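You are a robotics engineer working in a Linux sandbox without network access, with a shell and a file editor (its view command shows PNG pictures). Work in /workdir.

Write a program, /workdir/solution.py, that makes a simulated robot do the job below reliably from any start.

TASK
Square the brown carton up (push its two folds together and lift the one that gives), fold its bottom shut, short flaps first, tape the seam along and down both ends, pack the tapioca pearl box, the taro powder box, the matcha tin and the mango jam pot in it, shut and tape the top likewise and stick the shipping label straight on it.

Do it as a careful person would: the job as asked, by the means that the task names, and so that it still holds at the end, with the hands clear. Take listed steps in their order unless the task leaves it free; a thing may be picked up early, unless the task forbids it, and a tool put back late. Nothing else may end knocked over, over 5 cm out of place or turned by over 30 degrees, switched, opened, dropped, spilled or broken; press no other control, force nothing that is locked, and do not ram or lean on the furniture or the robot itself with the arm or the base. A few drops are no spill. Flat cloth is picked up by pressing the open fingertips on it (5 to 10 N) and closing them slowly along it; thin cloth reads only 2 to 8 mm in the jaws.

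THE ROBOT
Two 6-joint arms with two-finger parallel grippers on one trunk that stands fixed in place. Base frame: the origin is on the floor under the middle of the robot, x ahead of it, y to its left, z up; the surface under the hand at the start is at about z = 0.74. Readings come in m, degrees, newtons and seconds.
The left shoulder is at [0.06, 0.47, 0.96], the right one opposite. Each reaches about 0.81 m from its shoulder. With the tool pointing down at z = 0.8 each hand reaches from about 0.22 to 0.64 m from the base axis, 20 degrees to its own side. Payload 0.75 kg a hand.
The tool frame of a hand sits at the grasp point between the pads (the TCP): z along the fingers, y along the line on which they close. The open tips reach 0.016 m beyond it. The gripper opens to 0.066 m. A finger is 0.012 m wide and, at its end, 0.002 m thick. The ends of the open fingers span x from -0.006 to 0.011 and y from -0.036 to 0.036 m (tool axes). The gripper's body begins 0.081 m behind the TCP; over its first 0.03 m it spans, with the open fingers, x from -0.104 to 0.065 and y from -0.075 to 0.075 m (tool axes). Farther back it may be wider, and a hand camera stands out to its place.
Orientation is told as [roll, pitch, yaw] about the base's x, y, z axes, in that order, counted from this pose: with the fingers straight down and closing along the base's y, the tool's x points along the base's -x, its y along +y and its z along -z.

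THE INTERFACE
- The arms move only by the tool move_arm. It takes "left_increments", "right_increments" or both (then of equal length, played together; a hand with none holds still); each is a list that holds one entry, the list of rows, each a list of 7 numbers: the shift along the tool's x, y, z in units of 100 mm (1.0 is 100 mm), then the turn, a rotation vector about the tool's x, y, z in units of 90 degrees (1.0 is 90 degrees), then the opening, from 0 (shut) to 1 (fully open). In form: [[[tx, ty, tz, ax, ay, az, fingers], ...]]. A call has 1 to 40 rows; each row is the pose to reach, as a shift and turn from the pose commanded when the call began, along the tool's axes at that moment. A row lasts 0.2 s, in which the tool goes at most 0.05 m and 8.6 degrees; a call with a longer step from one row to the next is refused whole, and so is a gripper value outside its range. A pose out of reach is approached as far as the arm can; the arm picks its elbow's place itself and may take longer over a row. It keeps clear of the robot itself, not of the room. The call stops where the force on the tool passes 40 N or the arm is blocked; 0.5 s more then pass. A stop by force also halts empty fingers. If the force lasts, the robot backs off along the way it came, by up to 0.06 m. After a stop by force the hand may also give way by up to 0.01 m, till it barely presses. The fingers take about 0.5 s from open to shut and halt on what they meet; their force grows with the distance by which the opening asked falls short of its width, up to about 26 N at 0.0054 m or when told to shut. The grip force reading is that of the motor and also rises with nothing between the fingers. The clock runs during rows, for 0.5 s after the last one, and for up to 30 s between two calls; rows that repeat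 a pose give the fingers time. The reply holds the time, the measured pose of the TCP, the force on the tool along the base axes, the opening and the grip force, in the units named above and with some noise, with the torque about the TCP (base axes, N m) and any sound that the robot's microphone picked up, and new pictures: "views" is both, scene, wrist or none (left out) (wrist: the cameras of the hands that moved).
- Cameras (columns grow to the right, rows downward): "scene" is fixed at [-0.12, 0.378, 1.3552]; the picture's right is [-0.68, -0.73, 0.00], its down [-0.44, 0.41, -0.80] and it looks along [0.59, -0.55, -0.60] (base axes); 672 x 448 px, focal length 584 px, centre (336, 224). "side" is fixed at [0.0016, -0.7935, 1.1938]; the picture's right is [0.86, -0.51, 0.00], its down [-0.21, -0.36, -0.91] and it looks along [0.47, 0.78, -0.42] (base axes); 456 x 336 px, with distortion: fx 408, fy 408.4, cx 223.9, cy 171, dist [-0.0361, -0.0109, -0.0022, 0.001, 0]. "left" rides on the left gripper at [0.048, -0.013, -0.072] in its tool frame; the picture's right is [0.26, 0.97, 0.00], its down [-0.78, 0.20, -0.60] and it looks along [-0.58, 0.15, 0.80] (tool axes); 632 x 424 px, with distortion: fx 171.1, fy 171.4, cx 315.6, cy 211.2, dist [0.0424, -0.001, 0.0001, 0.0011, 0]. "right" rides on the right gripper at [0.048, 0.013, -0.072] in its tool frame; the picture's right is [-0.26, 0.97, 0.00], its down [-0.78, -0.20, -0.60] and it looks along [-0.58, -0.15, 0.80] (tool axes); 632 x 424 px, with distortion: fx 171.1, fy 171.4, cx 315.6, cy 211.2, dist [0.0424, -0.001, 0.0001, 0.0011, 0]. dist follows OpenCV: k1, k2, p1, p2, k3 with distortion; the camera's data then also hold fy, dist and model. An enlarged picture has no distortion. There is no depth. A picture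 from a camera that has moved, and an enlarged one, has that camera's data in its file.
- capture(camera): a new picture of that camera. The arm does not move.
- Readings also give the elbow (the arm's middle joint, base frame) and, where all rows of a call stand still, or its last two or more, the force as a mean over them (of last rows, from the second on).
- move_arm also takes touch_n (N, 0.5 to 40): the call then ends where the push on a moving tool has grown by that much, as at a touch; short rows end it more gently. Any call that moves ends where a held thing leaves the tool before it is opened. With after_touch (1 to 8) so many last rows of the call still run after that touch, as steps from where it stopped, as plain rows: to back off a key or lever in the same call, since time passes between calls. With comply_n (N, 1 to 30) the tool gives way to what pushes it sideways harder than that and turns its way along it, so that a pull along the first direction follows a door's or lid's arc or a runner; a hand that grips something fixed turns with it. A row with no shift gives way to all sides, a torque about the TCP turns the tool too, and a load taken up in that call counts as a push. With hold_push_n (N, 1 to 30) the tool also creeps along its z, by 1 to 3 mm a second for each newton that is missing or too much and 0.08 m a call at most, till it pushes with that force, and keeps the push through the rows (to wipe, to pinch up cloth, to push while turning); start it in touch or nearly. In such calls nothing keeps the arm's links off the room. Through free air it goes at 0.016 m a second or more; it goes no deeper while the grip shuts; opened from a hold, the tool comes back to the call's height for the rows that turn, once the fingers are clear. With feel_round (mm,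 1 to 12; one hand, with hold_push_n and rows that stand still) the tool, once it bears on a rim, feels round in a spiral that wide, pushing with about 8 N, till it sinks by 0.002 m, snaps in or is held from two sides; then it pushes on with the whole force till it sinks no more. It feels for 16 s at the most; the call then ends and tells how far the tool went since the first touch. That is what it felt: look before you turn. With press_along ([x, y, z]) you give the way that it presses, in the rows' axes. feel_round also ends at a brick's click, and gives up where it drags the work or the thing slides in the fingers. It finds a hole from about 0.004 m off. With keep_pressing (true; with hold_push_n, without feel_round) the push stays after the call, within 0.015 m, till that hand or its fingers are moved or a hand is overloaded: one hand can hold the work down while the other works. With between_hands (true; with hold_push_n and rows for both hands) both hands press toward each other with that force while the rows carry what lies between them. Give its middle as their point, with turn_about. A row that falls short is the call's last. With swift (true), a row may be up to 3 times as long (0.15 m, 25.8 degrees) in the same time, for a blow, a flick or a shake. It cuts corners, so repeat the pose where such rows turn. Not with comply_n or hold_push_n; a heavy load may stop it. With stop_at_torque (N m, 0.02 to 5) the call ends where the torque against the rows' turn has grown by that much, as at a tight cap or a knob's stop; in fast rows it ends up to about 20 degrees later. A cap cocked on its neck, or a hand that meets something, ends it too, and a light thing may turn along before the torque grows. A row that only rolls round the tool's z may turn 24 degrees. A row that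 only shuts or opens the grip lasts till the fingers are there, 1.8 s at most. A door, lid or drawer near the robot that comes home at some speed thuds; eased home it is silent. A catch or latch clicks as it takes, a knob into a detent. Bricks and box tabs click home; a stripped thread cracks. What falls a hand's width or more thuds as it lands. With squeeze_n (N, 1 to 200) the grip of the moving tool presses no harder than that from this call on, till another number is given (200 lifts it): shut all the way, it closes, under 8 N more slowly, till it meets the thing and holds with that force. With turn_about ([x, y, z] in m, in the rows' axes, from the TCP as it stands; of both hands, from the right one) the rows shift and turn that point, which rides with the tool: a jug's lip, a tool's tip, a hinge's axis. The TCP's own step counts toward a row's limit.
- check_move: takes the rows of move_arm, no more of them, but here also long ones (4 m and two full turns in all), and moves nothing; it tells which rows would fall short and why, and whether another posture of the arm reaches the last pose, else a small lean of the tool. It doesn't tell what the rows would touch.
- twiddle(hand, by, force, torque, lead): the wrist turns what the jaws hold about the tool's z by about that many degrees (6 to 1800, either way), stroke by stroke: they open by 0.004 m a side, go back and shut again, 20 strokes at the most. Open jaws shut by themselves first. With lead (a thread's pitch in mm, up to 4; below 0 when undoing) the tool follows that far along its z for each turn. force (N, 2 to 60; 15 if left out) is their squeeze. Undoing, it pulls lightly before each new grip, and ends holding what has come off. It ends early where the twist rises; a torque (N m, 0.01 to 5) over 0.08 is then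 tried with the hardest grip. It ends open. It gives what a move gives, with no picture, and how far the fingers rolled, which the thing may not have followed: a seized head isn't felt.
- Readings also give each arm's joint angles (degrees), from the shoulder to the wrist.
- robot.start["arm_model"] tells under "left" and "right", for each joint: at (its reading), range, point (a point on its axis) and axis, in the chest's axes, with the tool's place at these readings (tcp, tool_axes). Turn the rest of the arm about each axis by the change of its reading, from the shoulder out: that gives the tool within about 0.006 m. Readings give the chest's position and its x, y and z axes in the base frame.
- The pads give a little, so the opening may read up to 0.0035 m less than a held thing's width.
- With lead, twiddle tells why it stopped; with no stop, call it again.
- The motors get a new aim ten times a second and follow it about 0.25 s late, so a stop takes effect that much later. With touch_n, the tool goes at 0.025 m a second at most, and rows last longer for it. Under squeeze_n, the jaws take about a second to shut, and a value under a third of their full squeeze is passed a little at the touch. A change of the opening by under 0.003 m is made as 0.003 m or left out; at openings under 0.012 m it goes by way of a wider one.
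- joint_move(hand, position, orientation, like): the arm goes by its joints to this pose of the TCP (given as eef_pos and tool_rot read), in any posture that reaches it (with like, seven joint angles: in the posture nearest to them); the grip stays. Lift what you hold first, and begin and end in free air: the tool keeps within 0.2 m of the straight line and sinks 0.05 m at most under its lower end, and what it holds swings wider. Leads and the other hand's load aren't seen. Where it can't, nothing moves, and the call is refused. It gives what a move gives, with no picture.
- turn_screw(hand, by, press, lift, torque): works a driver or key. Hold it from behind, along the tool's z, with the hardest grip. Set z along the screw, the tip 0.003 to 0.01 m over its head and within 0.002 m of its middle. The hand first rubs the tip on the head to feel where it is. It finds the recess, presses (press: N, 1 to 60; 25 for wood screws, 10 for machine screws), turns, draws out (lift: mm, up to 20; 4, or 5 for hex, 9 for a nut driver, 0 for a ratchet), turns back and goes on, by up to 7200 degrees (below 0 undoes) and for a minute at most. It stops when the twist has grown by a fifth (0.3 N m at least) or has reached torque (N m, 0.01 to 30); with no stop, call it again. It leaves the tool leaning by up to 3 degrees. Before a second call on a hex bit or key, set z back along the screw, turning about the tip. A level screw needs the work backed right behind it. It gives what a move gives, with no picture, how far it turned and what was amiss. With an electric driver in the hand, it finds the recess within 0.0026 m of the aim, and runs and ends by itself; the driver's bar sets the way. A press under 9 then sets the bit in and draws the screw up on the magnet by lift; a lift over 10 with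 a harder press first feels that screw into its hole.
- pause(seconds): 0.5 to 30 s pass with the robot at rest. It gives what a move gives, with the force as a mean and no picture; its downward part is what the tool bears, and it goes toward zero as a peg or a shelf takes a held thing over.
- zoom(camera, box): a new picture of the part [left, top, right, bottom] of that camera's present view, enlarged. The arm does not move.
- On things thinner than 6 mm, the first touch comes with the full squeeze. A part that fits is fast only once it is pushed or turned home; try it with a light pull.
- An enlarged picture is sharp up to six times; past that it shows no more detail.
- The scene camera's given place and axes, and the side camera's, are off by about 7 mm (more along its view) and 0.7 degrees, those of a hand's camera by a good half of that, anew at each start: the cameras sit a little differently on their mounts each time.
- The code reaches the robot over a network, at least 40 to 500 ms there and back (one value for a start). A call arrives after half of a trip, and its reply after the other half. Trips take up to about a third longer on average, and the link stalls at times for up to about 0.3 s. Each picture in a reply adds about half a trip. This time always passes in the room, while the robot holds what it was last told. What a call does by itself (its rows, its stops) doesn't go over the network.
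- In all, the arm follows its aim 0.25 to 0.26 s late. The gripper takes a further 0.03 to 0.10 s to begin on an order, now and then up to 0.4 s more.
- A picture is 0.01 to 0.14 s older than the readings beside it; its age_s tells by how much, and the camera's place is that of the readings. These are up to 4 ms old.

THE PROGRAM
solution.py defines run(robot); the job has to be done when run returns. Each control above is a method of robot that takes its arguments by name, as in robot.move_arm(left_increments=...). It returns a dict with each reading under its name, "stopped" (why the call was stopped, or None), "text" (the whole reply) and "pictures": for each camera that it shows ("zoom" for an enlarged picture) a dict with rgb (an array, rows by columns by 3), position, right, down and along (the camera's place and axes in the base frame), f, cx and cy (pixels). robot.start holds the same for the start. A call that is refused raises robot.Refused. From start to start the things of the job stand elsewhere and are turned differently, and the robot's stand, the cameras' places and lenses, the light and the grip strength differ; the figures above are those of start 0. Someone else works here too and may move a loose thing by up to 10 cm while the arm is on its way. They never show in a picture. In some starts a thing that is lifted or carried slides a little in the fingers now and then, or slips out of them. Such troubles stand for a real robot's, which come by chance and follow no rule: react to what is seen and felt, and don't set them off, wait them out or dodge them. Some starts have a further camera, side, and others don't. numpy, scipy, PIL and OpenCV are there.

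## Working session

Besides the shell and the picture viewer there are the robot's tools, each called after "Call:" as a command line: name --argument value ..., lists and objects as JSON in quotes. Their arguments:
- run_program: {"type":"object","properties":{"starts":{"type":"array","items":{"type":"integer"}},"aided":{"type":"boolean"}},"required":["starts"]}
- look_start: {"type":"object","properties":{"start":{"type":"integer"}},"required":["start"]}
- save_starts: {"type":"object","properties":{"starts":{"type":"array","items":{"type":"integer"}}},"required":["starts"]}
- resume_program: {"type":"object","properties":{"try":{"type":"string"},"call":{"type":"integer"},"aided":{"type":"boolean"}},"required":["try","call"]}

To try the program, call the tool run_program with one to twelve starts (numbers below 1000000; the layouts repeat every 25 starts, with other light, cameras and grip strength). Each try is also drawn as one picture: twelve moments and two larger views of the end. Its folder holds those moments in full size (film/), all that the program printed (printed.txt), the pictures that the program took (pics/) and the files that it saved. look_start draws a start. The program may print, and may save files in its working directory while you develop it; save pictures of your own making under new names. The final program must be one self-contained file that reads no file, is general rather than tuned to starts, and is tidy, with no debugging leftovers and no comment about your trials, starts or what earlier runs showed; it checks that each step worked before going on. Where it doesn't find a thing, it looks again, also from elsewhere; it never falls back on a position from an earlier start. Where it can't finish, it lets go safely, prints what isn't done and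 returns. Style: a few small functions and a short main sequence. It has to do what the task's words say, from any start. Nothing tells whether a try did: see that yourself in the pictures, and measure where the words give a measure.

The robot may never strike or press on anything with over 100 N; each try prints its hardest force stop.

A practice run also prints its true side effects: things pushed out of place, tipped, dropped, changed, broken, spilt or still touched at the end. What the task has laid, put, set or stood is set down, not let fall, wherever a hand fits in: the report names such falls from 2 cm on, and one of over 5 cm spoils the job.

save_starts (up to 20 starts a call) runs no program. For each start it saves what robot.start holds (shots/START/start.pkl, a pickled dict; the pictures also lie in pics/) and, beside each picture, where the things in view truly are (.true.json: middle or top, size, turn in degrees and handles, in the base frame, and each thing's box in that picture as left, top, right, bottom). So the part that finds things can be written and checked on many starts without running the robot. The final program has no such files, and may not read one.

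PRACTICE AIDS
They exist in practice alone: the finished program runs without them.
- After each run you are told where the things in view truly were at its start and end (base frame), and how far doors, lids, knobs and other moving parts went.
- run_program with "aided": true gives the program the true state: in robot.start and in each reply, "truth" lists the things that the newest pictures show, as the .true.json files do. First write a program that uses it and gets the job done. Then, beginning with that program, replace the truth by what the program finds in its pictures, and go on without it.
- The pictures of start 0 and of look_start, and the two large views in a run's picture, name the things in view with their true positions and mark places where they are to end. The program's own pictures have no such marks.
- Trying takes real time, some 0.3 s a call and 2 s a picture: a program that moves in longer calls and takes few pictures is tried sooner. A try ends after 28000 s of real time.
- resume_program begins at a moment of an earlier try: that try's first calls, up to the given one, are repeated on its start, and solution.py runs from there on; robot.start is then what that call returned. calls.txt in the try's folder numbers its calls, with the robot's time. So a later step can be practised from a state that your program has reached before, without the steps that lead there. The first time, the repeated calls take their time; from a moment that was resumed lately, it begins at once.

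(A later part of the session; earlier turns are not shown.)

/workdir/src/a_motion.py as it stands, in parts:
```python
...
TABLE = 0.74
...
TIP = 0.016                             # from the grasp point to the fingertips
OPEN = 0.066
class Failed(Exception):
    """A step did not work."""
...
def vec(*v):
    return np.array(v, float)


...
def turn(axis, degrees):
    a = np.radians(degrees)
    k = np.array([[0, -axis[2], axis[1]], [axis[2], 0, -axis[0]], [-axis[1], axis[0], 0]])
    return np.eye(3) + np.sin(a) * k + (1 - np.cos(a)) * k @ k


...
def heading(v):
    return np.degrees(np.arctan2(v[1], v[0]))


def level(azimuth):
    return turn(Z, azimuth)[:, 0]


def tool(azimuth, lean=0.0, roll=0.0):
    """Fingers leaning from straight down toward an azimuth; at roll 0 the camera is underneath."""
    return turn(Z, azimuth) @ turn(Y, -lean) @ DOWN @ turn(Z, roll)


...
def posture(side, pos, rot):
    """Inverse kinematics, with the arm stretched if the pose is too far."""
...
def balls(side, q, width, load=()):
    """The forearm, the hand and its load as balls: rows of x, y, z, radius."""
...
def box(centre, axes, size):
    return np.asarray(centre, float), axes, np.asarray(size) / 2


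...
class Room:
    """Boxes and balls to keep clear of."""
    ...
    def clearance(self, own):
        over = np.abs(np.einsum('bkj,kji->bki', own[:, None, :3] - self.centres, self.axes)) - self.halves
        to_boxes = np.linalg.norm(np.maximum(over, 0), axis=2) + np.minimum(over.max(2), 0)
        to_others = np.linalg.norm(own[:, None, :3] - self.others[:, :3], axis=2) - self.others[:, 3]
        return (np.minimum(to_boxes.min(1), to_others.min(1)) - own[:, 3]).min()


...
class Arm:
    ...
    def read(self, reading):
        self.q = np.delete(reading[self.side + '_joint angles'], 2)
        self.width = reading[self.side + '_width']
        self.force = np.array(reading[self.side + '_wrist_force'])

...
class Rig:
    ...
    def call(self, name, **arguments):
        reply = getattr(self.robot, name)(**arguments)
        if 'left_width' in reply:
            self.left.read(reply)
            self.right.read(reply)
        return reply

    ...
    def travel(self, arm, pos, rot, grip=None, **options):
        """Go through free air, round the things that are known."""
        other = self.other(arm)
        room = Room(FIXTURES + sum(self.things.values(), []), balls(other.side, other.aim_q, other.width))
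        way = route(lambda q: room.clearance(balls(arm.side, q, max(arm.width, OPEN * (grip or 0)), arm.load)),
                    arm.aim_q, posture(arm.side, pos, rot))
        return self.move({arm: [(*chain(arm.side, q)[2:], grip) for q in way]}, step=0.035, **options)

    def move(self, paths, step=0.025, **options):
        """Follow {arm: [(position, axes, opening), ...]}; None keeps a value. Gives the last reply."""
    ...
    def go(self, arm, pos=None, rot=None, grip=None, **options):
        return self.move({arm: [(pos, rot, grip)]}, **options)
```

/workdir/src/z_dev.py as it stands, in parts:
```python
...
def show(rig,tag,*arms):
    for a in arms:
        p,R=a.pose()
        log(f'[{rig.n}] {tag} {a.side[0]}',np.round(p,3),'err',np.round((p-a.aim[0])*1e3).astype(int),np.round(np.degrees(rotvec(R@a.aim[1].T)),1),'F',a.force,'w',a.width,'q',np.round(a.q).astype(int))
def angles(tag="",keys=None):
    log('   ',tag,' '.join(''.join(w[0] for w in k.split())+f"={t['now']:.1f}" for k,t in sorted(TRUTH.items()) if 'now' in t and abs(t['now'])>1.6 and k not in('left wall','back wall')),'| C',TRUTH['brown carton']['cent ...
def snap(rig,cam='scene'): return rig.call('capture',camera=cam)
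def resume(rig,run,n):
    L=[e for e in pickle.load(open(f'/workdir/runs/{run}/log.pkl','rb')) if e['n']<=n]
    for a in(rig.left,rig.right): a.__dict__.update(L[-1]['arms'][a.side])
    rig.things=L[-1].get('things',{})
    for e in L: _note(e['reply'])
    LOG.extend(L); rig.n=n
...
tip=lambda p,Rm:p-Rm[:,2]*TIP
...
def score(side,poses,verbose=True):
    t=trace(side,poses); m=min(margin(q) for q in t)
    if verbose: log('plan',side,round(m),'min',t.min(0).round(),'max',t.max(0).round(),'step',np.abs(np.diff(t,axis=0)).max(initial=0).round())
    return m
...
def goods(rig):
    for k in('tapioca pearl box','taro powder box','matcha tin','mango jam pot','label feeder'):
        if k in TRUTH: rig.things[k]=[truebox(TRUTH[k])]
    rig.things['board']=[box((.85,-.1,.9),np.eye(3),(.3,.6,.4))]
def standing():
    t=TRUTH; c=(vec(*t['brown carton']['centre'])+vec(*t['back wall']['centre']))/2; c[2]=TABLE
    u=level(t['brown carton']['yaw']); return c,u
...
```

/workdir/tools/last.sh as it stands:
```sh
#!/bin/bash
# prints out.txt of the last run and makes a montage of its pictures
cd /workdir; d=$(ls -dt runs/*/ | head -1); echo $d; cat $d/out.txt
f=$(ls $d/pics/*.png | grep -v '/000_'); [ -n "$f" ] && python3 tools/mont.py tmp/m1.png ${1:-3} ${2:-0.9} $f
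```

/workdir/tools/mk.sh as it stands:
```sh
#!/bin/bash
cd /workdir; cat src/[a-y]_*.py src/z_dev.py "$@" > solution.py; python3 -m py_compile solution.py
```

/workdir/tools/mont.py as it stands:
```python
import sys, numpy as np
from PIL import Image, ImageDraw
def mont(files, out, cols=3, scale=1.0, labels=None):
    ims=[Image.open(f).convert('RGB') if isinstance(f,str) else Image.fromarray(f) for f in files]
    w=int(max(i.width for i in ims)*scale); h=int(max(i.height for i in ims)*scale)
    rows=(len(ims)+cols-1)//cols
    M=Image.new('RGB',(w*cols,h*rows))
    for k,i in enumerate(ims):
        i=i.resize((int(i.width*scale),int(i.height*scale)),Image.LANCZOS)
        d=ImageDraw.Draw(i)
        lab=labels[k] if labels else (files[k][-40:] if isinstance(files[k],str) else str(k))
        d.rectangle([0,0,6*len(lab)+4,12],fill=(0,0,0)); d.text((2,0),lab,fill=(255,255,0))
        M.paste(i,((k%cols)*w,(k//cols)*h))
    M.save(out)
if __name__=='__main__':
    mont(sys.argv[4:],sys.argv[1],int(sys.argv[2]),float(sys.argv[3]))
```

View /workdir/start0/pics/000_scene.png

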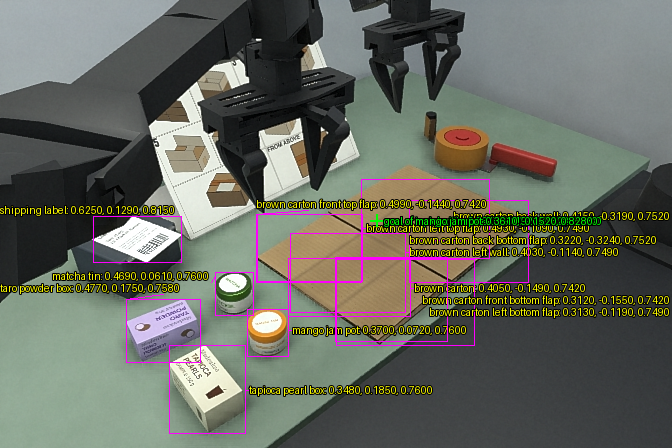

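```bash
cd /workdir; cat runs/034_start9/out.txt; cat runs/033_start9/out.txt; ls runs/034_start9 runs/034_start9/pics; cat shots/9/pics/*scene*.true.json | head -c 7000
```

```text
[69] hold l [ 0.394 -0.05   0.996] err [ 1 -2  2] [-0.2 -0.2 -0.3] F [-1.5  2.9  5. ] w 0.0026 q [ 67  35  61 -38  59  63]
    pinched rw=89.8 | C [0.465, -0.07, 0.876] 165.0 90
    30 lbf=26.8 rw=89.6 | C [0.465, -0.07, 0.876] 165.0 90
[73]  l [ 0.394 -0.051  0.997] err [ 2 -2  2] [-0.2 -0.1 -0.3] F [-0.7  2.5  3.3] w 0.0026 q [ 67  35  61 -38  59  63]
[73]  r [ 0.523 -0.194  0.983] err [0 0 1] [ 0.6  0.5 -0.8] F [5.5 3.6 1.5] w 0.0027 q [ 31  13  96   0  30 -51]
    opened lbf=11.6 rw=78.2 | C [0.465, -0.071, 0.876] 164.0 90
[75] STOP stopped in row 16 (right hand): the force on the tool passed its limit at 40 N (the readings are from after the stop); the commanded pose is now the m
    150 bbf=-2.0 fbf=-2.4 ftf=2.8 lbf=11.6 rw=67.5 | C [0.471, -0.064, 0.878] 166.0 90
[75]  l [ 0.402 -0.045  1.   ] err [9 4 6] [-0.9 -0.1  1.4] F [-2.1  3.3  0.4] w 0.0026 q [ 66  35  61 -38  60  64]
[75]  r [ 0.496 -0.176  0.948] err [0 0 0] [0. 0. 0.] F [2.6 1.3 6.2] w 0.066 q [ 26  20  90  28  49 -63]
    free fbf=-2.5 lbf=9.9 rw=63.4 | C [0.468, -0.068, 0.879] 165.0 91
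    pinched fbf=-2.4 lbf=9.7 rw=63.5 | C [0.468, -0.068, 0.878] 165.0 91
    30 bbf=-4.2 fbf=-2.1 lbf=9.6 rw=64.9 | C [0.468, -0.068, 0.878] 165.0 91
[83]  l [ 0.397 -0.048  0.998] err [4 0 4] [-0.8  0.2  0.7] F [-0.9 -0.6  1.5] w 0.0026 q [ 66  35  61 -37  60  64]
[83]  r [ 0.342 -0.146  0.982] err [-10   2   1] [-0.2 -0.   1.9] F [-3.7 -0.3  2. ] w 0.0 q [ 32  13  97  40  74 -51]
    opened lbf=9.6 rw=68.6 | C [0.468, -0.068, 0.878] 165.0 91
[85] STOP stopped in row 15 (right hand): the force on the tool passed its limit at 50 N (the readings are from after the stop); the commanded pose is now the m
    150 bbf=-1.7 btf=-3.7 lbf=9.5 rw=70.1 | C [0.471, -0.068, 0.878] 162.0 90
[85]  l [ 0.401 -0.046  0.999] err [8 3 4] [-0.  -0.2  0.4] F [ 0.   2.2 -1.1] w 0.0027 q [ 66  35  61 -38  60  63]
[85]  r [ 0.4   -0.153  0.944] err [0 0 0] [0. 0. 0.] F [-1.9 -1.6  2.9] w 0.066 q [ 36   9 107  27  41 -54]
    free fbf=-2.0 lbf=9.0 rw=76.6 | C [0.469, -0.066, 0.881] 166.0 92
plan left 13 min [ 44.  22.  75.  41.  18. -91.] max [ 54.  37.  94.  80.  22. -48.] step 13.0
plan right 36 min [   6.   -4.  122.   77.   41. -118.] max [  24.    8.  131.   80.   58. -112.] step 5.0
    0 lbf=9.0 rw=76.9 | C [0.471, -0.062, 0.876] 166.0 90
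[96]  l [ 0.431 -0.033  1.002] err [ 4  3 13] [-1.4 -0.7  0.8] F [-2.7  3.7  1. ] w 0.0 q [ 47  24  89  78  18 -87]
[96]  r [ 0.393 -0.234  0.994] err [7 1 5] [-0.4 -1.4  1.4] F [-3.5 -1.8  0.3] w 0.066 q [  13   -1  126   77   54 -116]
    15 bbf=4.5 lbf=9.0 rw=68.9 | C [0.477, -0.064, 0.876] 167.0 90
[97]  l [ 0.44  -0.038  1.002] err [16 12 13] [-1.3 -0.8  2.3] F [-2.   6.2  0.1] w 0.0 q [ 47  25  86  68  18 -76]
[97]  r [ 0.397 -0.223  0.992] err [ 7 -2  3] [-0.5 -1.4  0.7] F [-4.2 -3.4  0.3] w 0.066 q [  15   -1  125   76   52 -114]
    30 bbf=4.3 fbf=-2.2 lbf=5.6 rw=46.2 | C [0.49, -0.089, 0.876] 167.0 90
[98]  l [ 0.432 -0.057  0.997] err [11  6 13] [-1.3 -0.8  1.4] F [-2.7  5.2  0.5] w 0.0 q [ 49  27  83  60  18 -68]
[98]  r [ 0.399 -0.209  0.989] err [ 6 -2  5] [-0.5 -1.6  1.3] F [-4.  -2.1  0. ] w 0.066 q [  18    1  123   76   50 -112]
    60 bbf=3.1 fbf=-1.8 lbf=3.3 rw=27.3 | C [0.504, -0.114, 0.876] 167.0 90
[99]  l [ 0.426 -0.079  0.981] err [11  6 16] [-1.2 -0.7  1.6] F [-2.3  4.3  0.5] w 0.0 q [ 52  31  78  48  18 -54]
[99]  r [ 0.404 -0.188  0.97 ] err [ 6 -2  4] [-0.6 -1.7  1.3] F [-3.3 -2.6 -0.1] w 0.066 q [  22    4  121   76   45 -111]
    90 bbf=2.2 fbf=-1.9 lbf=2.9 rw=18.5 | C [0.507, -0.125, 0.876] 167.0 90
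[100]  l [ 0.425 -0.089  0.955] err [11  4 15] [-1.3 -0.5  1.5] F [-4.2  5.1  0.9] w 0.0 q [ 52  35  75  43  18 -50]
[100]  r [ 0.408 -0.177  0.947] err [7 0 7] [-0.5 -2.1  1.2] F [-2.2 -3.2 -0.2] w 0.066 q [  24    8  120   77   42 -113]
    105 fbf=-1.9 lbf=2.8 rw=18.1 | C [0.507, -0.125, 0.876] 168.0 90
[101]  l [ 0.422 -0.09   0.939] err [ 8  3 14] [-1.4 -0.4  1.1] F [ 1.9 -0.5  1.9] w 0.0 q [ 53  36  76  49  16 -56]
[101]  r [ 0.406 -0.177  0.932] err [5 1 7] [-0.3 -1.6  1.2] F [-0.1 -1.   3.5] w 0.066 q [  24   10  122   80   41 -117]
    free lbf=4.5 rw=44.9 | C [0.476, -0.057, 0.878] 168.0 91
plan right 24 min [ 26.  19.  44. -84.  33. -43.] max [ 49.  36. 102.  18.  81.  33.] step 15.0
    pinched rw=81.7 | C [0.466, -0.068, 0.876] 165.0 90
    58 fbf=-5.7 lbf=51.8 rw=83.0 | C [0.467, -0.066, 0.876] 164.0 90
[69]  r [ 0.507 -0.141  0.961] err [ 1 -1  1] [ 0.8  0.1 -0.4] F [0.9 0.2 4. ] w 0.0032 q [ 50  21 102 -86  38  34]
    opened fbf=-4.0 ftf=2.0 lbf=49.7 rw=83.9 | C [0.462, -0.058, 0.876] 163.0 90
    rolled fbf=-2.0 lbf=50.3 rw=85.5 | C [0.454, -0.053, 0.876] 163.0 90
[71]  r [ 0.488 -0.131  0.961] err [ 9 -4 14] [ 0.9 -2.2  0.1] F [-1.2 -2.1  8.4] w 0.066 q [ 34  23  80  14  54 -39]
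    110 ftf=2.3 lbf=102.3 rw=87.8 | C [0.455, -0.048, 0.876] 161.0 90
[73]  r [ 0.485 -0.129  0.932] err [5 0 8] [ 0.6 -1.5  0.3] F [1.3 0.4 9.1] w 0.0656 q [ 35  25  83  15  50 -41]
    60 lbf=52.4 rw=87.6 | C [0.449, -0.049, 0.876] 161.0 90
    135 lbf=133.2 rw=86.9 | C [0.466, -0.045, 0.876] 158.0 90
[75]  r [ 0.488 -0.127  0.91 ] err [-1  6  7] [ 0.4 -0.9  0.8] F [1.2 0.6 6.8] w 0.0653 q [ 34  28  83  16  49 -42]
    60 lbf=70.5 rw=87.7 | C [0.468, -0.048, 0.876] 158.0 90
    135 lbf=131.8 rw=87.1 | C [0.473, -0.047, 0.876] 157.0 90
[77]  r [ 0.487 -0.13   0.905] err [-3  3  2] [0.1 0.  0.6] F [-5.8 -2.2  4.6] w 0.0651 q [ 34  28  83  16  49 -42]
    60 lbf=78.9 rw=87.7 | C [0.477, -0.048, 0.876] 157.0 90
    135 lbf=127.7 rw=87.2 | C [0.484, -0.049, 0.876] 157.0 90
[80]  r [ 0.488 -0.13   0.903] err [-2  2  0] [-0.  -0.3  0.7] F [-3.  -2.3  3.3] w 0.0653 q [ 34  28  83  16  48 -43]
    60 lbf=78.9 rw=87.7 | C [0.485, -0.05, 0.876] 157.0 90
plan right 35 min [ 29.  11.  77.   5.  41. -38.] max [ 53.  35.  95.  61.  85. -12.] step 8.0
    pinched lbf=78.8 rw=87.5 | C [0.485, -0.049, 0.877] 157.0 90
    58 lbf=79.0 rbf=53.6 rw=87.5 | C [0.485, -0.049, 0.877] 157.0 90
[88]  r [ 0.395 -0.087  0.961] err [ 1 -1  1] [ 0.2 -0.9  0.1] F [-4.  -2.7  1.8] w 0.0029 q [ 29  35  77  59  85 -38]
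[89] TEXT the right wrist leant on something, up to 5 N
    opened bbf=-3.5 lbf=94.0 rbf=41.9 rw=87.7 | C [0.501, -0.054, 0.876] 157.0 90
[90] TEXT the right wrist leant on something, up to 5 N
    rolled lbf=78.9 rbf=14.6 rw=87.5 | C [0.533, -0.088, 0.876] 149.0 90
[90]  r [ 0.42  -0.097  0.947] err [-1  1  1] [-0.2 -0.   0.3] F [4.  4.5 0.9] w 0.0658 q [ 43  19  89  11  49 -28]
    155 btf=-3.5 ftf=3.9 lbf=78.9 rbf=41.0 rw=87.5 | C [0.497, -0.063, 0.909] 145.0 89
[92]  r [ 0.382 -0.055  0.93 ] err [-16  32  39] [ 5.4 -1.3 -0.1] F [-6.9  4.9 27.7] w 0.066 q [ 49  19  95  13  38 -24]
    60 lbf=78.9 rbf=18.0 rw=87.5 | C [0.535, -0.101, 0.876] 143.0 90
    155 lbf=81.2 rbf=30.1 rw=87.6 | C [0.528, -0.127, 0.919] 138.0 88
[94]  r [ 0.396 -0.087  0.891] err [-2  0 -1] [-0.1  0.2  0.1] F [-0.5  1.2  1.3] w 0.0656 q [ 46  22  97  11  39 -26]
    60 lbf=78.7 rbf=23.2 rw=87.5 | C [0.535, -0.096, 0.876] 160.0 90
runs/034_start9:
calls.txt
film
film.png
log.pkl
out.txt
pics
printed.txt
solution.py

runs/034_start9/pics:
105_scene.json
105_scene.png
118_scene.json
118_scene.png
137_scene.json
137_scene.png
141_scene.json
141_scene.png
{"time_s": 0.0, "things": [{"name": "brown carton", "centre": [0.39, -0.105, 0.742], "size": [0.24, 0.101, 0.004], "yaw": -90.0, "tilt": 0, "foot_top_z": [0.74, 0.743]}, {"name": "tapioca pearl box", "centre": [0.25, 0.088, 0.76], "size": [0.095, 0.052, 0.04], "yaw": -162.0, "tilt": 0, "foot_top_z": [0.74, 0.78], "box": [111, 155, 181, 213]}, {"name": "brown carton inside", "top": [0.345, -0.105, 0.828], "size": [0.228, 0.158], "yaw": -90.0}, {"name": "taro powder box", "centre": [0.399, 0.269, 0.758], "size": [0.085, 0.05, 0.036], "yaw": 6.0, "tilt": 0, "foot_top_z": [0.74, 0.776], "box": [172, 84, 225, 126]}, {"name": "matcha tin", "centre": [0.445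, 0.09, 0.76], "size": [0.054, 0.054, 0.041], "yaw": -90.0, "tilt": 0, "foot_top_z": [0.74, 0.781], "box": [237, 131, 269, 166]}, {"name": "mango jam pot", "centre": [0.379, 0.181, 0.76], "size": [0.054, 0.054, 0.041], "yaw": -120.0, "tilt": 0, "foot_top_z": [0.74, 0.781], "box": [186, 114, 218, 148]}, {"name": "shipping label", "centre": [0.555, 0.14, 0.815], "size": [0.076, 0.114, 0.0], "yaw": -90.0, "tilt": 0, "foot_top_z": [0.814, 0.816], "box": [260, 74, 334, 112]}, {"name": "brown carton left bottom flap", "centre": [0.3, -0.07, 0.749], "handles": [[0.265, -0.097, 0.75]], "moves": "turns", "axis": [0.0, -1.0, 0.03], "pivot": [0.343, -0.07, 0.749], "now": 0.0, "shut_open": [90.0, 0.0], "box": [165, 199, 250, 285]}, {"name": "brown carton front bottom flap", "centre": [0.296, -0.105, 0.742], "handles": [[0.261, -0.066, 0.742]], "moves": "turns", "axis": [0.0, 1.0, 0.0], "pivot": [0.339, -0.105, 0.742], "now": 0.0, "shut_open": [90.0, 0.0], "box": [163, 217, 248, 325]}, {"name": "brown carton left wall", "centre": [0.39, -0.07, 0.749], "moves": "turns", "axis": [-1.0, 0.0, 0.0], "pivot": [0.39, -0.155, 0.75], "now": 2.0, "shut_open": [90.0, 0.0], "box": [214, 181, 307, 264]}, {"name": "label feeder", "centre": [0.581, 0.14, 0.777], "size": [0.12, 0.118, 0.075], "yaw": -90.0, "tilt": 0, "foot_top_z": [0.74, 0.815], "box": [270, 67, 352, 146]}, {"name": "brown carton back bottom flap", "centre": [0.296, -0.275, 0.752], "handles": [[0.261, -0.314, 0.752]], "moves": "turns", "axis": [0.0, -1.0, 0.0], "pivot": [0.339, -0.275, 0.752], "now": 0.0, "shut_open": [90.0, 0.0], "box": [194, 267, 315, 424]}, {"name": "brown carton left top flap", "centre": [0.48, -0.07, 0.749], "handles": [[0.515, -0.07, 0.749]], "moves": "turns", "axis": [0.0, 1.0, -0.03], "pivot": [0.437, -0.07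, 0.749], "now": 0.0, "shut_open": [90.0, 0.0], "box": [267, 167, 355, 243]}, {"name": "brown carton back wall", "centre": [0.39, -0.275, 0.752], "moves": "turns", "axis": [-1.0, 0.0, 0.0], "pivot": [0.39, -0.395, 0.75], "now": 178.0, "shut_open": [90.0, 0.0], "box": [248, 243, 387, 397]}, {"name": "brown carton front top flap", "centre": [0.484, -0.105, 0.742], "handles": [[0.519, -0.105, 0.742]], "moves": "turns", "axis": [0.0, -1.0, 0.0], "pivot": [0.441, -0.105, 0.742], "now": 0.0, "shut_open": [90.0, 0.0], "box": [309, 168, 357, 244]}, {"name": "brown carton right bottom flap", "centre": [0.3, -0.31, 0.745], "handles": [[0.265, -0.283, 0.744]], "moves": "turns", "axis": [0.0, 1.0, -0.03], "pivot": [0.343, -0.31, 0.745], "now": -0.0, "shut_open": [90.0, 0.0], "box": [256, 396, 316, 424]}]}
```

```bash
cd /workdir; cat >> src/z_dev.py <<'EOF'
def must(r):
    if r['stopped'] or 'short by' in r['text']: raise Failed('stop')
    return r
def clear(side,poses,boxes,load=(),fingers=True):
    """least clearance (mm) of the ball model to each named box"""
    out={}
    for name,bx in boxes.items():
        room=Room([bx],np.array([[9,9,9,0.]])); m=9
        for p in poses:
            w=(p[2] if len(p)>2 and p[2] is not None else 0)*OPEN
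            B=balls(side,posture(side,p[0],p[1]),w,load)
            if not fingers: B=np.delete(B,range(7,13),0)
            m=min(m,room.clearance(B))
        out[name]=int(m*1000)
    return out
EOF
cat > exp/e13.py <<'EOF'
HINGE=.1865
def short_flap(rig,c,a,end,top=138):
    R=rig.right; b=np.cross(Z,a); n=-end*a; h=c+end*.12*a+(HINGE-.0035)*Z; e=np.cross(Z,n)
    R0=tool(heading(b),30)
    def pinch(k,r=.066):
        T=turn(e,k); return h+.022*b+T@(r*Z-.002*n),T@R0
    def press(k,lean,w,r=.052):
        Rm=turn(e,lean)@R0; out=np.sign(Rm[:,1]@-n)
        return h+.030*b+turn(e,k)@(r*Z-.0037*n)-Rm[:,1]*out*w/2-Rm[:,2]*TIP,Rm,w/OPEN
    must(rig.travel(R,*pinch(0,.12),grip=1))
    must(rig.go(R,*pinch(0),step=.012)); rig.go(R,grip=0); angles('pinched')
    must(rig.move({R:[(*pinch(j),None) for j in np.linspace(0,56,8)[1:]]},step=.015)); angles(56); show(rig,'',R)
    must(rig.move({R:[press(56+14*t,56*(1-t),.016+.032*min(1,1.3*t)) for t in np.linspace(0,1,9)[1:]]},step=.012)); angles('opened')
    must(rig.move({R:[press(k,0,.048) for k in np.linspace(70,top,8)[1:]]},step=.012)); angles(top); show(rig,'',R); snap(rig)
    rig.call('pause',seconds=12)
    must(rig.move({R:[press(k,0,.048) for k in np.linspace(top,70,6)[1:]]})); rig.go(R,R.aim[0]+.1*Z); angles('free')
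def long_flaps(rig,c,a):
    L,R=rig.left,rig.right; b=np.cross(Z,a)
    RL=tool(heading(a)-40,40); RR=tool(heading(b),55)
    def on(s,k,r,gap): return c+s*.085*b+HINGE*Z+turn(np.cross(Z,-s*b),k)@(r*Z+gap*s*b)
    def left(k,gap=.0037): return tip(on(1,k,.06,gap)-.07*a-.025*b,RL),RL,1
    def right(k,gap=.0037): return tip(on(-1,k,.048,gap)-.03*a,RR),RR,1
    score('left',[left(0),left(45),left(90)]); score('right',[right(0,.04),right(45),right(90)])
    p=left(0,.022); must(rig.travel(L,p[0]+.06*Z,RL,1)); must(rig.go(L,*p,step=.012))
    must(rig.travel(R,*right(0,.04)))
    prev=0
    lag=lambda k:np.interp(k,[0,20,70,90,120],[0,20,42,60,90])
    for k in(0,20,45,70,90,120):
        must(rig.move({L:[left(lag(j)) for j in np.linspace(prev,k,5)[1:]],R:[right(min(j,90)) for j in np.linspace(prev,k,5)[1:]]},step=.008)); angles(k); show(rig,'',L,R); prev=k
    snap(rig); L.push=-16*Z; rig.go(L); angles('push')
    rig.go(R,R.aim[0]+.05*Z-.05*b); angles('held'); show(rig,'',L); snap(rig)
def main(rig):
    resume(rig,'032_start9',65); L,R=rig.left,rig.right
    a=-level(TRUTH['brown carton']['yaw']); b=np.cross(Z,a); c=vec(*TRUTH['brown carton']['centre'][:2],TABLE)-.08675*b
    goods(rig); rig.things['carton']=[box(c+.1365*Z,turn(Z,heading(a)),(.27,.18,.273))]
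    for end in(1,-1):
        snap(rig); c,a=standing(); a=-a
        short_flap(rig,c,a,end)
    snap(rig); c,a=standing(); a=-a
    rig.things['carton']=[box(c+.1365*Z,turn(Z,heading(a)),(.25,.18,.273))]
    long_flaps(rig,c,a)
EOF
tools/mk.sh exp/e13.py
```

```text
(no output)
```

Call:
resume_program --try "032_start9" --call 65 --aided true

```text
start 9: the program ran to its end; ended at 242 s after 30 calls; force stops 0; side effects: parcel back bottom is still touched; parcel front bottom is still touched; picture: runs/035_start9/film.png
truly, at the start (base frame, m): brown carton middle [0.39, -0.105, 0.742], turned -90.0 degrees; tapioca pearl box middle [0.25, 0.088, 0.76], turned -162.0 degrees; brown carton inside top [0.345, -0.105, 0.828], turned -90.0 degrees; taro powder box middle [0.399, 0.269, 0.758], turned 6.0 degrees; matcha tin middle [0.445, 0.09, 0.76], turned -90.0 degrees; mango jam pot middle [0.379, 0.181, 0.76], turned -120.0 degrees; shipping label middle [0.555, 0.14, 0.815], turned -90.0 degrees; brown carton left bottom flap middle [0.3, -0.07, 0.749], turned to 0.0 degrees (shut 90.0, open 0.0); brown carton front bottom flap middle [0.296, -0.105, 0.742], turned to 0.0 degrees (shut 90.0, open 0.0); brown carton left wall middle [0.39, -0.07, 0.749], turned to 2.0 degrees (shut 90.0, open 0.0); label feeder middle [0.581, 0.14, 0.777], turned -90.0 degrees; brown carton back bottom flap middle [0.296, -0.275, 0.752], turned to 0.0 degrees (shut 90.0, open 0.0); brown carton left top flap middle [0.48, -0.07, 0.749], turned to 0.0 degrees (shut 90.0, open 0.0); brown carton back wall middle [0.39, -0.275, 0.752], turned to 178.0 degrees (shut 90.0, open 0.0); brown carton front top flap middle [0.484, -0.105, 0.742],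 turned to 0.0 degrees (shut 90.0, open 0.0); brown carton right bottom flap middle [0.3, -0.31, 0.745], turned to -0.0 degrees (shut 90.0, open 0.0)
truly, at the end (base frame, m): brown carton middle [0.422, -0.058, 0.876], turned 174.0 degrees; tapioca pearl box middle [0.25, 0.088, 0.76], turned -162.0 degrees; taro powder box middle [0.399, 0.269, 0.758], turned 6.0 degrees; matcha tin middle [0.445, 0.09, 0.76], turned -90.0 degrees; mango jam pot middle [0.379, 0.181, 0.76], turned -120.0 degrees; shipping label middle [0.555, 0.14, 0.815], turned -90.0 degrees; brown carton back bottom flap middle [0.399, -0.229, 0.97], turned to 2.1 degrees (shut 90.0, open 0.0); brown carton front bottom flap middle [0.421, -0.06, 0.97], turned to 1.8 degrees (shut 90.0, open 0.0); brown carton back wall middle [0.399, -0.231, 0.876], turned to 91.8 degrees (shut 90.0, open 0.0); brown carton right bottom flap middle [0.33, -0.137, 0.934], turned to 75.9 degrees (shut 90.0, open 0.0); brown carton right wall middle [0.289, -0.132, 0.876], turned to 88.2 degrees (shut 90.0, open 0.0); brown carton back top flap middle [0.399, -0.23, 0.783], turned to 0.3 degrees (shut 90.0, open 0.0); brown carton left bottom flap middle [0.515, -0.155, 0.963], turned to 21.8 degrees (shut 90.0, open 0.0); brown carton left wall middle [0.531, -0.157, 0.876], turned to 88.2 degrees (shut 90.0, open 0.0); brown carton right top flap middle [0.289, -0.132, 0.787], turned to -0.0 degrees (shut 90.0, open 0.0); brown carton front top flap middle [0.422, -0.059, 0.783], turned to 0.6 degrees (shut 90.0, open 0.0)
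truly, parts that move: brown carton left bottom flap turns from 90 (shut) to 0 (open) degrees: 0 at the start, 0 to 51 on the way, 21.8 at the end; brown carton front bottom flap turns from 90 (shut) to 0 (open) degrees: 0 at the start, -2.3 to 1.9 on the way, 1.8 at the end; brown carton left wall turns from 90 (shut) to 0 (open) degrees: 2 at the start, 2 to 88.3 on the way, 88.2 at the end; brown carton back bottom flap turns from 90 (shut) to 0 (open) degrees: 0 at the start, -2.5 to 3 on the way, 2.1 at the end; brown carton left top flap turns from 90 (shut) to 0 (open) degrees: 0 at the start, 0 to 1.3 on the way, 1.2 at the end; brown carton back wall turns from 90 (shut) to 0 (open) degrees: 178 at the start, 91.7 to 178 on the way, 91.8 at the end; brown carton front top flap turns from 90 (shut) to 0 (open) degrees: 0 at the start, 0 to 1.7 on the way, 0.6 at the end; brown carton right bottom flap turns from 90 (shut) to 0 (open) degrees: -0 at the start, -0.3 to 125.9 on the way, 75.9 at the end
```

```bash
cd /workdir; tools/last.sh 4 0.6
```

```text
runs/035_start9/
    pinched rw=81.7 | C [0.452, -0.073, 0.877] 169.0 90
    56 fbf=-2.3 lbf=51.0 rw=85.4 | C [0.451, -0.073, 0.876] 169.0 90
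[70]  r [ 0.501 -0.146  0.961] err [ 1 -2  0] [ 0.8  0.5 -0.8] F [-0.4 -1.   2.8] w 0.0031 q [  44   16  109 -102   22   44]
    opened lbf=24.0 rw=83.9 | C [0.411, -0.064, 0.876] 172.0 90
    138 fbf=-1.7 ftf=1.7 lbf=41.8 rw=83.9 | C [0.42, -0.07, 0.897] 176.0 91
[72]  r [ 0.51  -0.142  0.937] err [17 -1 36] [ 2.7 -4.8 -0.8] F [-1.  -1.5 22.7] w 0.0486 q [ 29  25  84  28  47 -62]
    free lbf=21.8 rw=84.9 | C [0.392, -0.066, 0.876] 176.0 90
    pinched lbf=21.8 rw=86.1 | C [0.385, -0.06, 0.876] 179.0 90
    56 lbf=21.8 rbf=51.9 rw=87.7 | C [0.386, -0.06, 0.877] 179.0 90
[81]  r [ 0.314 -0.125  0.961] err [1 1 0] [ 0.3 -0.7  0.5] F [-4.2 -2.4  1.2] w 0.0027 q [ 32  27  90  53  92 -52]
    opened lbf=21.8 rbf=55.7 rw=87.9 | C [0.394, -0.059, 0.876] 178.0 90
    138 lbf=21.8 rbf=123.9 rw=87.8 | C [0.362, -0.055, 0.876] -179.0 90
[83]  r [ 0.324 -0.127  0.9  ] err [ 2 -1 -1] [-0.2 -0.1 -0.7] F [2.4 0.1 3.7] w 0.0471 q [ 44   9 116  32  37 -65]
    free lbf=21.8 rbf=76.0 rw=87.7 | C [0.361, -0.056, 0.876] -179.0 90
plan left 28 min [ 75.  25.  58. -30.  50.  49.] max [ 77.  42.  75. -29.  54.  51.] step 7.0
plan right 47 min [   5.   -6.  128.   62.   52. -120.] max [  23.    3.  130.   74.   68. -113.] step 5.0
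    0 lbf=21.8 rbf=75.9 rw=87.6 | C [0.361, -0.056, 0.876] -179.0 90
[92]  l [ 0.282 -0.073  0.998] err [ 2  1 -1] [0.  0.1 0.4] F [-1.  6. -1.] w 0.0658 q [ 74  25  75 -27  50  47]
[92]  r [ 0.332 -0.245  0.981] err [ 1  0 -3] [-0.3  0.4 -0.1] F [-2.8 -1.9  0.3] w 0.066 q [  13   -5  129   62   63 -113]
    20 bbf=3.0 fbf=1.9 lbf=21.8 rbf=76.0 rw=88.3 | C [0.379, -0.06, 0.876] 179.0 90
[93]  l [ 0.301 -0.08   0.998] err [21 15  1] [0.6 0.3 3.4] F [-3.8 20.9  2.6] w 0.066 q [ 73  29  69 -27  53  47]
[93]  r [ 0.341 -0.245  0.976] err [ 10 -17  -6] [-1.4 -0.2 -2.3] F [ -3.6 -15.5   1.5] w 0.066 q [  14   -5  129   62   60 -112]
    45 bbf=3.0 fbf=1.9 lbf=21.8 rbf=75.9 rw=88.3 | C [0.401, -0.059, 0.876] 176.0 90
[94]  l [ 0.324 -0.078  0.998] err [44 27  6] [ 0.7 -0.1  6.1] F [-4.2 28.9  7.2] w 0.0661 q [ 71  31  66 -27  55  47]
[94]  r [ 0.354 -0.243  0.965] err [ 24 -33  -8] [-2.1 -0.7 -5. ] F [ -3.8 -27.8   1.6] w 0.066 q [  14   -3  128   64   56 -113]
[95] STOP stopped in row 4 (right hand): the arm was blocked (hand on something outside); the commanded pose is now the measured one
Traceback (most recent call last):
  File "solution.py", line 335, in run
    try: main(rig)
         ~~~~^^^^^
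  File "solution.py", line 427, in main
    long_flaps(rig,c,a)
    ~~~~~~~~~~^^^^^^^^^
  File "solution.py", line 415, in long_flaps
    must(rig.move({L:[left(lag(j)) for j in np.linspace(prev,k,5)[1:]],R:[right(min(j,90)) for j in np.linspace(prev,k,5)[1:]]},step=.008)); angles(k); show(rig,'',L,R); prev=k
    ~~~~^^^^^^^^^^^^^^^^^^^^^^^^^^^^^^^^^^^^^^^^^^^^^^^^^^^^^^^^^^^^^^^^^^^^^^^^^^^^^^^^^^^^^^^^^^^^^^^^^^^^^^^^^^^^^^^^^^^^^^^^^^^^^^^^^^^
  File "solution.py", line 373, in must
    if r['stopped'] or 'short by' in r['text']: raise Failed('stop')
                                                ^^^^^^^^^^^^^^^^^^^^
<run_path>.Failed: stop
```

```bash
cd /workdir; python3 - <<'EOF'
s=open('exp/e13.py').read()
s=s.replace("""    must(rig.move({R:[press(56+14*t,56*(1-t),.016+.032*min(1,1.3*t)) for t in np.linspace(0,1,9)[1:]]},step=.012)); angles('opened')
""","""    must(rig.move({R:[press(57,55,.004)[:2]+(0,)]+[press(56+18*t**.7,56*(1-t),.010+.038*min(1,1.3*t)) for t in np.linspace(0,1,13)[1:]]},step=.025)); angles('opened')
""").replace("np.linspace(70,top,8)","np.linspace(74,top,8)")
s=s.replace("""    for end in(1,-1):
        snap(rig); c,a=standing(); a=-a
        short_flap(rig,c,a,end)
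""","""    RL=tool(heading(-b),85); p=c+.08*b+(HINGE+.0865+.008)*Z
    must(rig.travel(L,p+.03*Z,RL,1)); rig.go(L,p,step=.01); L.push=-14*Z; rig.go(L); show(rig,'hold',L); snap(rig,'left'); angles()
    for end in(1,-1):
        short_flap(rig,c,a,end); show(rig,'',L)
    L.push=0*Z; rig.go(L,p+.03*Z)
""")
open('exp/e13.py','w').write(s)
EOF
tools/mk.sh exp/e13.py
```

```text
(no output)
```

Call:
resume_program --try "032_start9" --call 65 --aided true

```text
start 9: the program ran to its end; ended at 262 s after 40 calls; force stops 0; side effects: parcel right bottom is still touched; parcel front bottom is still touched; picture: runs/036_start9/film.png
truly, at the start (base frame, m): brown carton middle [0.39, -0.105, 0.742], turned -90.0 degrees; tapioca pearl box middle [0.25, 0.088, 0.76], turned -162.0 degrees; brown carton inside top [0.345, -0.105, 0.828], turned -90.0 degrees; taro powder box middle [0.399, 0.269, 0.758], turned 6.0 degrees; matcha tin middle [0.445, 0.09, 0.76], turned -90.0 degrees; mango jam pot middle [0.379, 0.181, 0.76], turned -120.0 degrees; shipping label middle [0.555, 0.14, 0.815], turned -90.0 degrees; brown carton left bottom flap middle [0.3, -0.07, 0.749], turned to 0.0 degrees (shut 90.0, open 0.0); brown carton front bottom flap middle [0.296, -0.105, 0.742], turned to 0.0 degrees (shut 90.0, open 0.0); brown carton left wall middle [0.39, -0.07, 0.749], turned to 2.0 degrees (shut 90.0, open 0.0); label feeder middle [0.581, 0.14, 0.777], turned -90.0 degrees; brown carton back bottom flap middle [0.296, -0.275, 0.752], turned to 0.0 degrees (shut 90.0, open 0.0); brown carton left top flap middle [0.48, -0.07, 0.749], turned to 0.0 degrees (shut 90.0, open 0.0); brown carton back wall middle [0.39, -0.275, 0.752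], turned to 178.0 degrees (shut 90.0, open 0.0); brown carton front top flap middle [0.484, -0.105, 0.742], turned to 0.0 degrees (shut 90.0, open 0.0); brown carton right bottom flap middle [0.3, -0.31, 0.745], turned to -0.0 degrees (shut 90.0, open 0.0)
truly, at the end (base frame, m): brown carton middle [0.497, -0.024, 0.878], turned 164.0 degrees; tapioca pearl box middle [0.25, 0.088, 0.76], turned -162.0 degrees; taro powder box middle [0.399, 0.269, 0.758], turned 6.0 degrees; matcha tin middle [0.445, 0.09, 0.76], turned -90.0 degrees; mango jam pot middle [0.379, 0.181, 0.76], turned -120.0 degrees; shipping label middle [0.555, 0.14, 0.815], turned -90.0 degrees; brown carton right bottom flap middle [0.398, -0.086, 0.923], turned to 90.8 degrees (shut 90.0, open 0.0); brown carton right wall middle [0.357, -0.075, 0.876], turned to 90.4 degrees (shut 90.0, open 0.0); brown carton back bottom flap middle [0.451, -0.187, 0.971], turned to 5.1 degrees (shut 90.0, open 0.0); brown carton back wall middle [0.451, -0.191, 0.878], turned to 89.6 degrees (shut 90.0, open 0.0); brown carton front bottom flap middle [0.485, -0.064, 0.936], turned to 79.1 degrees (shut 90.0, open 0.0); brown carton right top flap middle [0.358, -0.075, 0.786], turned to -0.0 degrees (shut 90.0, open 0.0); brown carton left bottom flap middle [0.549, -0.129, 0.926], turned to 89.0 degrees (shut 90.0, open 0.0); brown carton back top flap middle [0.452, -0.193, 0.784], turned to -1.8 degrees (shut 90.0, open 0.0); brown carton front top flap middle [0.497, -0.026, 0.784], turned to 2.3 degrees (shut 90.0, open 0.0); brown carton left wall middle [0.591, -0.141, 0.879], turned to 90.4 degrees (shut 90.0, open 0.0)
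truly, parts that move: brown carton left bottom flap turns from 90 (shut) to 0 (open) degrees: 0 at the start, -0.1 to 133.9 on the way, 89 at the end; brown carton front bottom flap turns from 90 (shut) to 0 (open) degrees: 0 at the start, -2.2 to 79.1 on the way, 79.1 at the end; brown carton left wall turns from 90 (shut) to 0 (open) degrees: 2 at the start, 2 to 92.2 on the way, 90.4 at the end; brown carton back bottom flap turns from 90 (shut) to 0 (open) degrees: 0 at the start, -2.5 to 17 on the way, 5.1 at the end; brown carton left top flap turns from 90 (shut) to 0 (open) degrees: 0 at the start, 0 to 1.3 on the way, 1.2 at the end; brown carton back wall turns from 90 (shut) to 0 (open) degrees: 178 at the start, 87.8 to 178 on the way, 89.6 at the end; brown carton front top flap turns from 90 (shut) to 0 (open) degrees: 0 at the start, -2.9 to 2.3 on the way, 2.3 at the end; brown carton right bottom flap turns from 90 (shut) to 0 (open) degrees: -0 at the start, -0.1 to 136 on the way, 90.8 at the end
```

```bash
cd /workdir; tools/last.sh 3 0.6
```

```text
runs/036_start9/
[69] hold l [ 0.462 -0.074  1.023] err [-2  0  2] [-0.4  0.2 -0.2] F [-4.1  3.7 17.7] w 0.0656 q [  37   54   46   92   67 -101]
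     rw=81.7 | C [0.465, -0.069, 0.876] 165.0 90
    pinched rw=89.8 | C [0.465, -0.069, 0.876] 165.0 90
    56 ftf=-1.8 lbf=50.9 rw=89.0 | C [0.464, -0.07, 0.876] 165.0 90
[74]  r [ 0.513 -0.148  0.961] err [ 0  0 -1] [ 0.8  0.9 -0.6] F [-0.7 -0.6  2.7] w 0.0031 q [  43   17  108 -101   20   42]
    opened fbf=-2.2 ftf=-2.9 lbf=57.9 rw=86.7 | C [0.464, -0.072, 0.876] 165.0 90
    138 lbf=132.7 rw=86.7 | C [0.464, -0.07, 0.876] 165.0 90
[76]  r [ 0.502 -0.142  0.904] err [-3  4  3] [ 0.3 -0.   0.3] F [-6.6 -2.4  3.9] w 0.0466 q [ 30  29  83  27  49 -61]
    free lbf=81.1 rw=88.1 | C [0.465, -0.07, 0.876] 165.0 90
[80]  l [ 0.462 -0.074  1.023] err [-1  0  2] [-0.4  0.2 -0.1] F [-0.6  1.  17.8] w 0.0658 q [  37   54   46   92   67 -101]
    pinched lbf=81.1 rw=88.8 | C [0.465, -0.069, 0.876] 165.0 90
    56 ftf=-1.8 lbf=81.1 rbf=50.8 rw=90.9 | C [0.464, -0.071, 0.876] 165.0 90
[84]  r [ 0.383 -0.114  0.962] err [-1  0  0] [ 0.2 -1.1  0.7] F [-4.9 -2.1 -0.6] w 0.0029 q [ 28  33  80  56  90 -46]
    opened lbf=81.0 rbf=63.4 rw=92.2 | C [0.465, -0.069, 0.876] 165.0 90
    138 lbf=81.0 rbf=132.2 rw=91.9 | C [0.466, -0.068, 0.876] 165.0 90
[86]  r [ 0.396 -0.117  0.904] err [ 4 -1  4] [ 0.4 -0.5 -0.8] F [2.5 0.1 5. ] w 0.0469 q [ 40  16 104  27  37 -53]
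    free lbf=81.0 rbf=82.2 rw=90.9 | C [0.465, -0.068, 0.876] 165.0 90
[90]  l [ 0.463 -0.073  1.023] err [0 1 2] [-0.3  0.1 -0. ] F [-0.6  0.4 17.5] w 0.0658 q [  37   54   46   92   67 -101]
plan left 27 min [60. 30. 56. -9. 42.  7.] max [64. 43. 68. -4. 46. 14.] step 6.0
plan right 37 min [   7.   -6.  124.   68.   42. -115.] max [  22.    7.  130.   80.   55. -107.] step 4.0
    0 lbf=81.0 rbf=82.2 rw=90.2 | C [0.466, -0.068, 0.876] 165.0 90
[96]  l [ 0.388 -0.063  0.999] err [2 1 0] [0.1 0.  0. ] F [-3.3  4.6 -1.4] w 0.0658 q [58 29 68 -1 42  3]
[96]  r [ 0.389 -0.243  0.982] err [ 2  0 -2] [-0.3  0.3 -0.3] F [-3.5 -1.5  1. ] w 0.066 q [  14   -3  126   68   50 -105]
    20 bbf=7.4 fbf=9.1 lbf=81.1 rbf=82.1 rw=88.9 | C [0.478, -0.067, 0.876] 164.0 90
[97]  l [ 0.398 -0.072  0.998] err [18 12  1] [ 0.2 -0.2  1.9] F [-3.5 10.   0.7] w 0.066 q [58 32 63 -3 45  6]
[97]  r [ 0.397 -0.234  0.98 ] err [ 5 -7 -2] [-0.6  0.3 -1.1] F [-5.  -5.9  0.9] w 0.066 q [  16   -2  125   68   48 -104]
    45 bbf=16.0 fbf=17.7 lbf=81.5 rbf=82.0 rw=90.0 | C [0.488, -0.062, 0.876] 163.0 90
[98]  l [ 0.406 -0.076  0.996] err [28 18  4] [ 0.2 -0.5  3.2] F [-3.3 14.8  1.4] w 0.066 q [58 34 60 -4 46  8]
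[98]  r [ 0.406 -0.223  0.97 ] err [  9 -14  -2] [-0.6 -0.  -2.1] F [ -5.6 -10.7   2.6] w 0.066 q [  18    1  124   71   45 -106]
    70 bbf=17.0 fbf=19.0 lbf=81.9 rbf=82.3 rw=90.0 | C [0.504, -0.059, 0.876] 161.0 90
[99]  l [ 0.421 -0.074  0.995] err [46 29  9] [ 0.  -1.   5.1] F [-2.2 19.7  5.6] w 0.066 q [57 36 58 -5 46  9]
[99]  r [ 0.416 -0.22   0.954] err [ 16 -24  -2] [-0.8  0.1 -3.7] F [ -7.3 -17.5   5.9] w 0.066 q [  18    4  124   74   43 -109]
    90 bbf=7.4 btf=-2.8 fbf=21.5 lbf=82.6 rbf=83.0 rw=90.0 | C [0.521, -0.057, 0.876] 160.0 90
[100]  l [ 0.437 -0.075  0.993] err [65 40 21] [-0.4 -2.1  6.6] F [-1.  22.4 10.7] w 0.066 q [57 38 55 -7 46 10]
[100]  r [ 0.418 -0.221  0.933] err [ 17 -28  -6] [-0.9  0.7 -4.5] F [ -5.6 -18.3   3.9] w 0.066 q [  18    7  124   78   41 -113]
    120 bbf=6.6 btf=-2.1 fbf=26.2 lbf=83.8 rbf=84.2 rw=90.0 | C [0.532, -0.062, 0.876] 160.0 90
[101]  l [ 0.446 -0.083  0.989] err [77 42 47] [-2.6 -4.3  6.5] F [ 0.2 19.6 25.2] w 0.066 q [56 39 55 -8 42 10]
[101]  r [ 0.418 -0.221  0.932] err [ 17 -28  -7] [-0.9  0.8 -4.7] F [ -6.8 -18.    4.6] w 0.066 q [  18    7  125   78   41 -114]
    push bbf=5.1 btf=-1.8 fbf=79.0 ftf=2.3 lbf=89.0 rbf=90.4 rw=90.4 | C [0.498, -0.024, 0.877] 164.0 90
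    held bbf=5.1 btf=-1.8 fbf=79.1 ftf=2.3 lbf=89.0 rbf=90.8 rw=90.4 | C [0.497, -0.024, 0.878] 164.0 90
[104]  l [ 0.366 -0.125  0.94 ] err [-4  0 -2] [ 0.6  0.  -0.2] F [-0.5  1.6 17.4] w 0.0649 q [64 42 57 -6 42 11]
```

```bash
cd /workdir; cat > exp/e14.py <<'EOF'
HINGE=.1865
def long_flaps(rig,c,a):
    L,R=rig.left,rig.right; b=np.cross(Z,a)
    R0=tool(heading(a)-10,42); RL=tool(heading(a)-40,40); RR=tool(heading(b),55)
    def on(s,k,r,gap): return c+s*.085*b+HINGE*Z+turn(np.cross(Z,-s*b),k)@(r*Z+gap*s*b)
    def finger(p,Rm): return tip(p-.033*Rm[:,1],Rm),Rm,1
    def left(k,gap=.0037): return finger(on(1,k,.06,gap)-.05*a,RL)
    def right(k,gap=.0037): return tip(on(-1,k,.06,gap)-.035*a,RR),RR,1
    stop=finger(on(1,0,.001,.006)-.06*a,R0)
    up=finger(on(1,0,.06,.02)-.06*a,R0)
    must(rig.travel(L,up[0]+.05*Z,R0,1)); must(rig.move({L:[up,finger(on(1,0,.02,.012)-.06*a,R0),stop]},step=.012)); angles('stop'); show(rig,'',L); snap(rig)
    must(rig.travel(R,*right(0,.04)))
    for k in(0,15,25,35,45,60):
        must(rig.go(R,*right(k),step=.008)); angles(k); show(rig,'',L,R)
    must(rig.move({L:[finger(on(1,0,.03,.005)-.06*a,R0),left(0)]},step=.01)); angles('up')
    prev=0
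    for k in(20,42,70,90):
        must(rig.move({L:[left(j) for j in np.linspace(prev,k,5)[1:]],R:[right(np.interp(j,[0,40,70],[60,75,90])) for j in np.linspace(prev,k,5)[1:]]},step=.008)); angles(k); show(rig,'',L,R); prev=k
    snap(rig); L.push=-16*Z; rig.go(L); angles('push')
    rig.go(R,R.aim[0]+.05*Z-.05*b); angles('held'); show(rig,'',L); snap(rig)
def main(rig):
    resume(rig,'036_start9',91); L,R=rig.left,rig.right
    snap(rig); c,a=standing(); a=-a
    rig.things['carton']=[box(c+.1365*Z,turn(Z,heading(a)),(.25,.18,.273))]
    long_flaps(rig,c,a)
EOF
tools/mk.sh exp/e14.py; sed -n 88,96p runs/036_start9/calls.txt | cut -c1-150
```

```text
88 226.3 s pause
89 228.2 s move_arm
90 230.1 s move_arm
91 231.8 s move_arm
92 232.2 s capture
93 238.5 s move_arm
94 240.7 s move_arm
95 246.9 s move_arm
96 249.4 s move_arm
```

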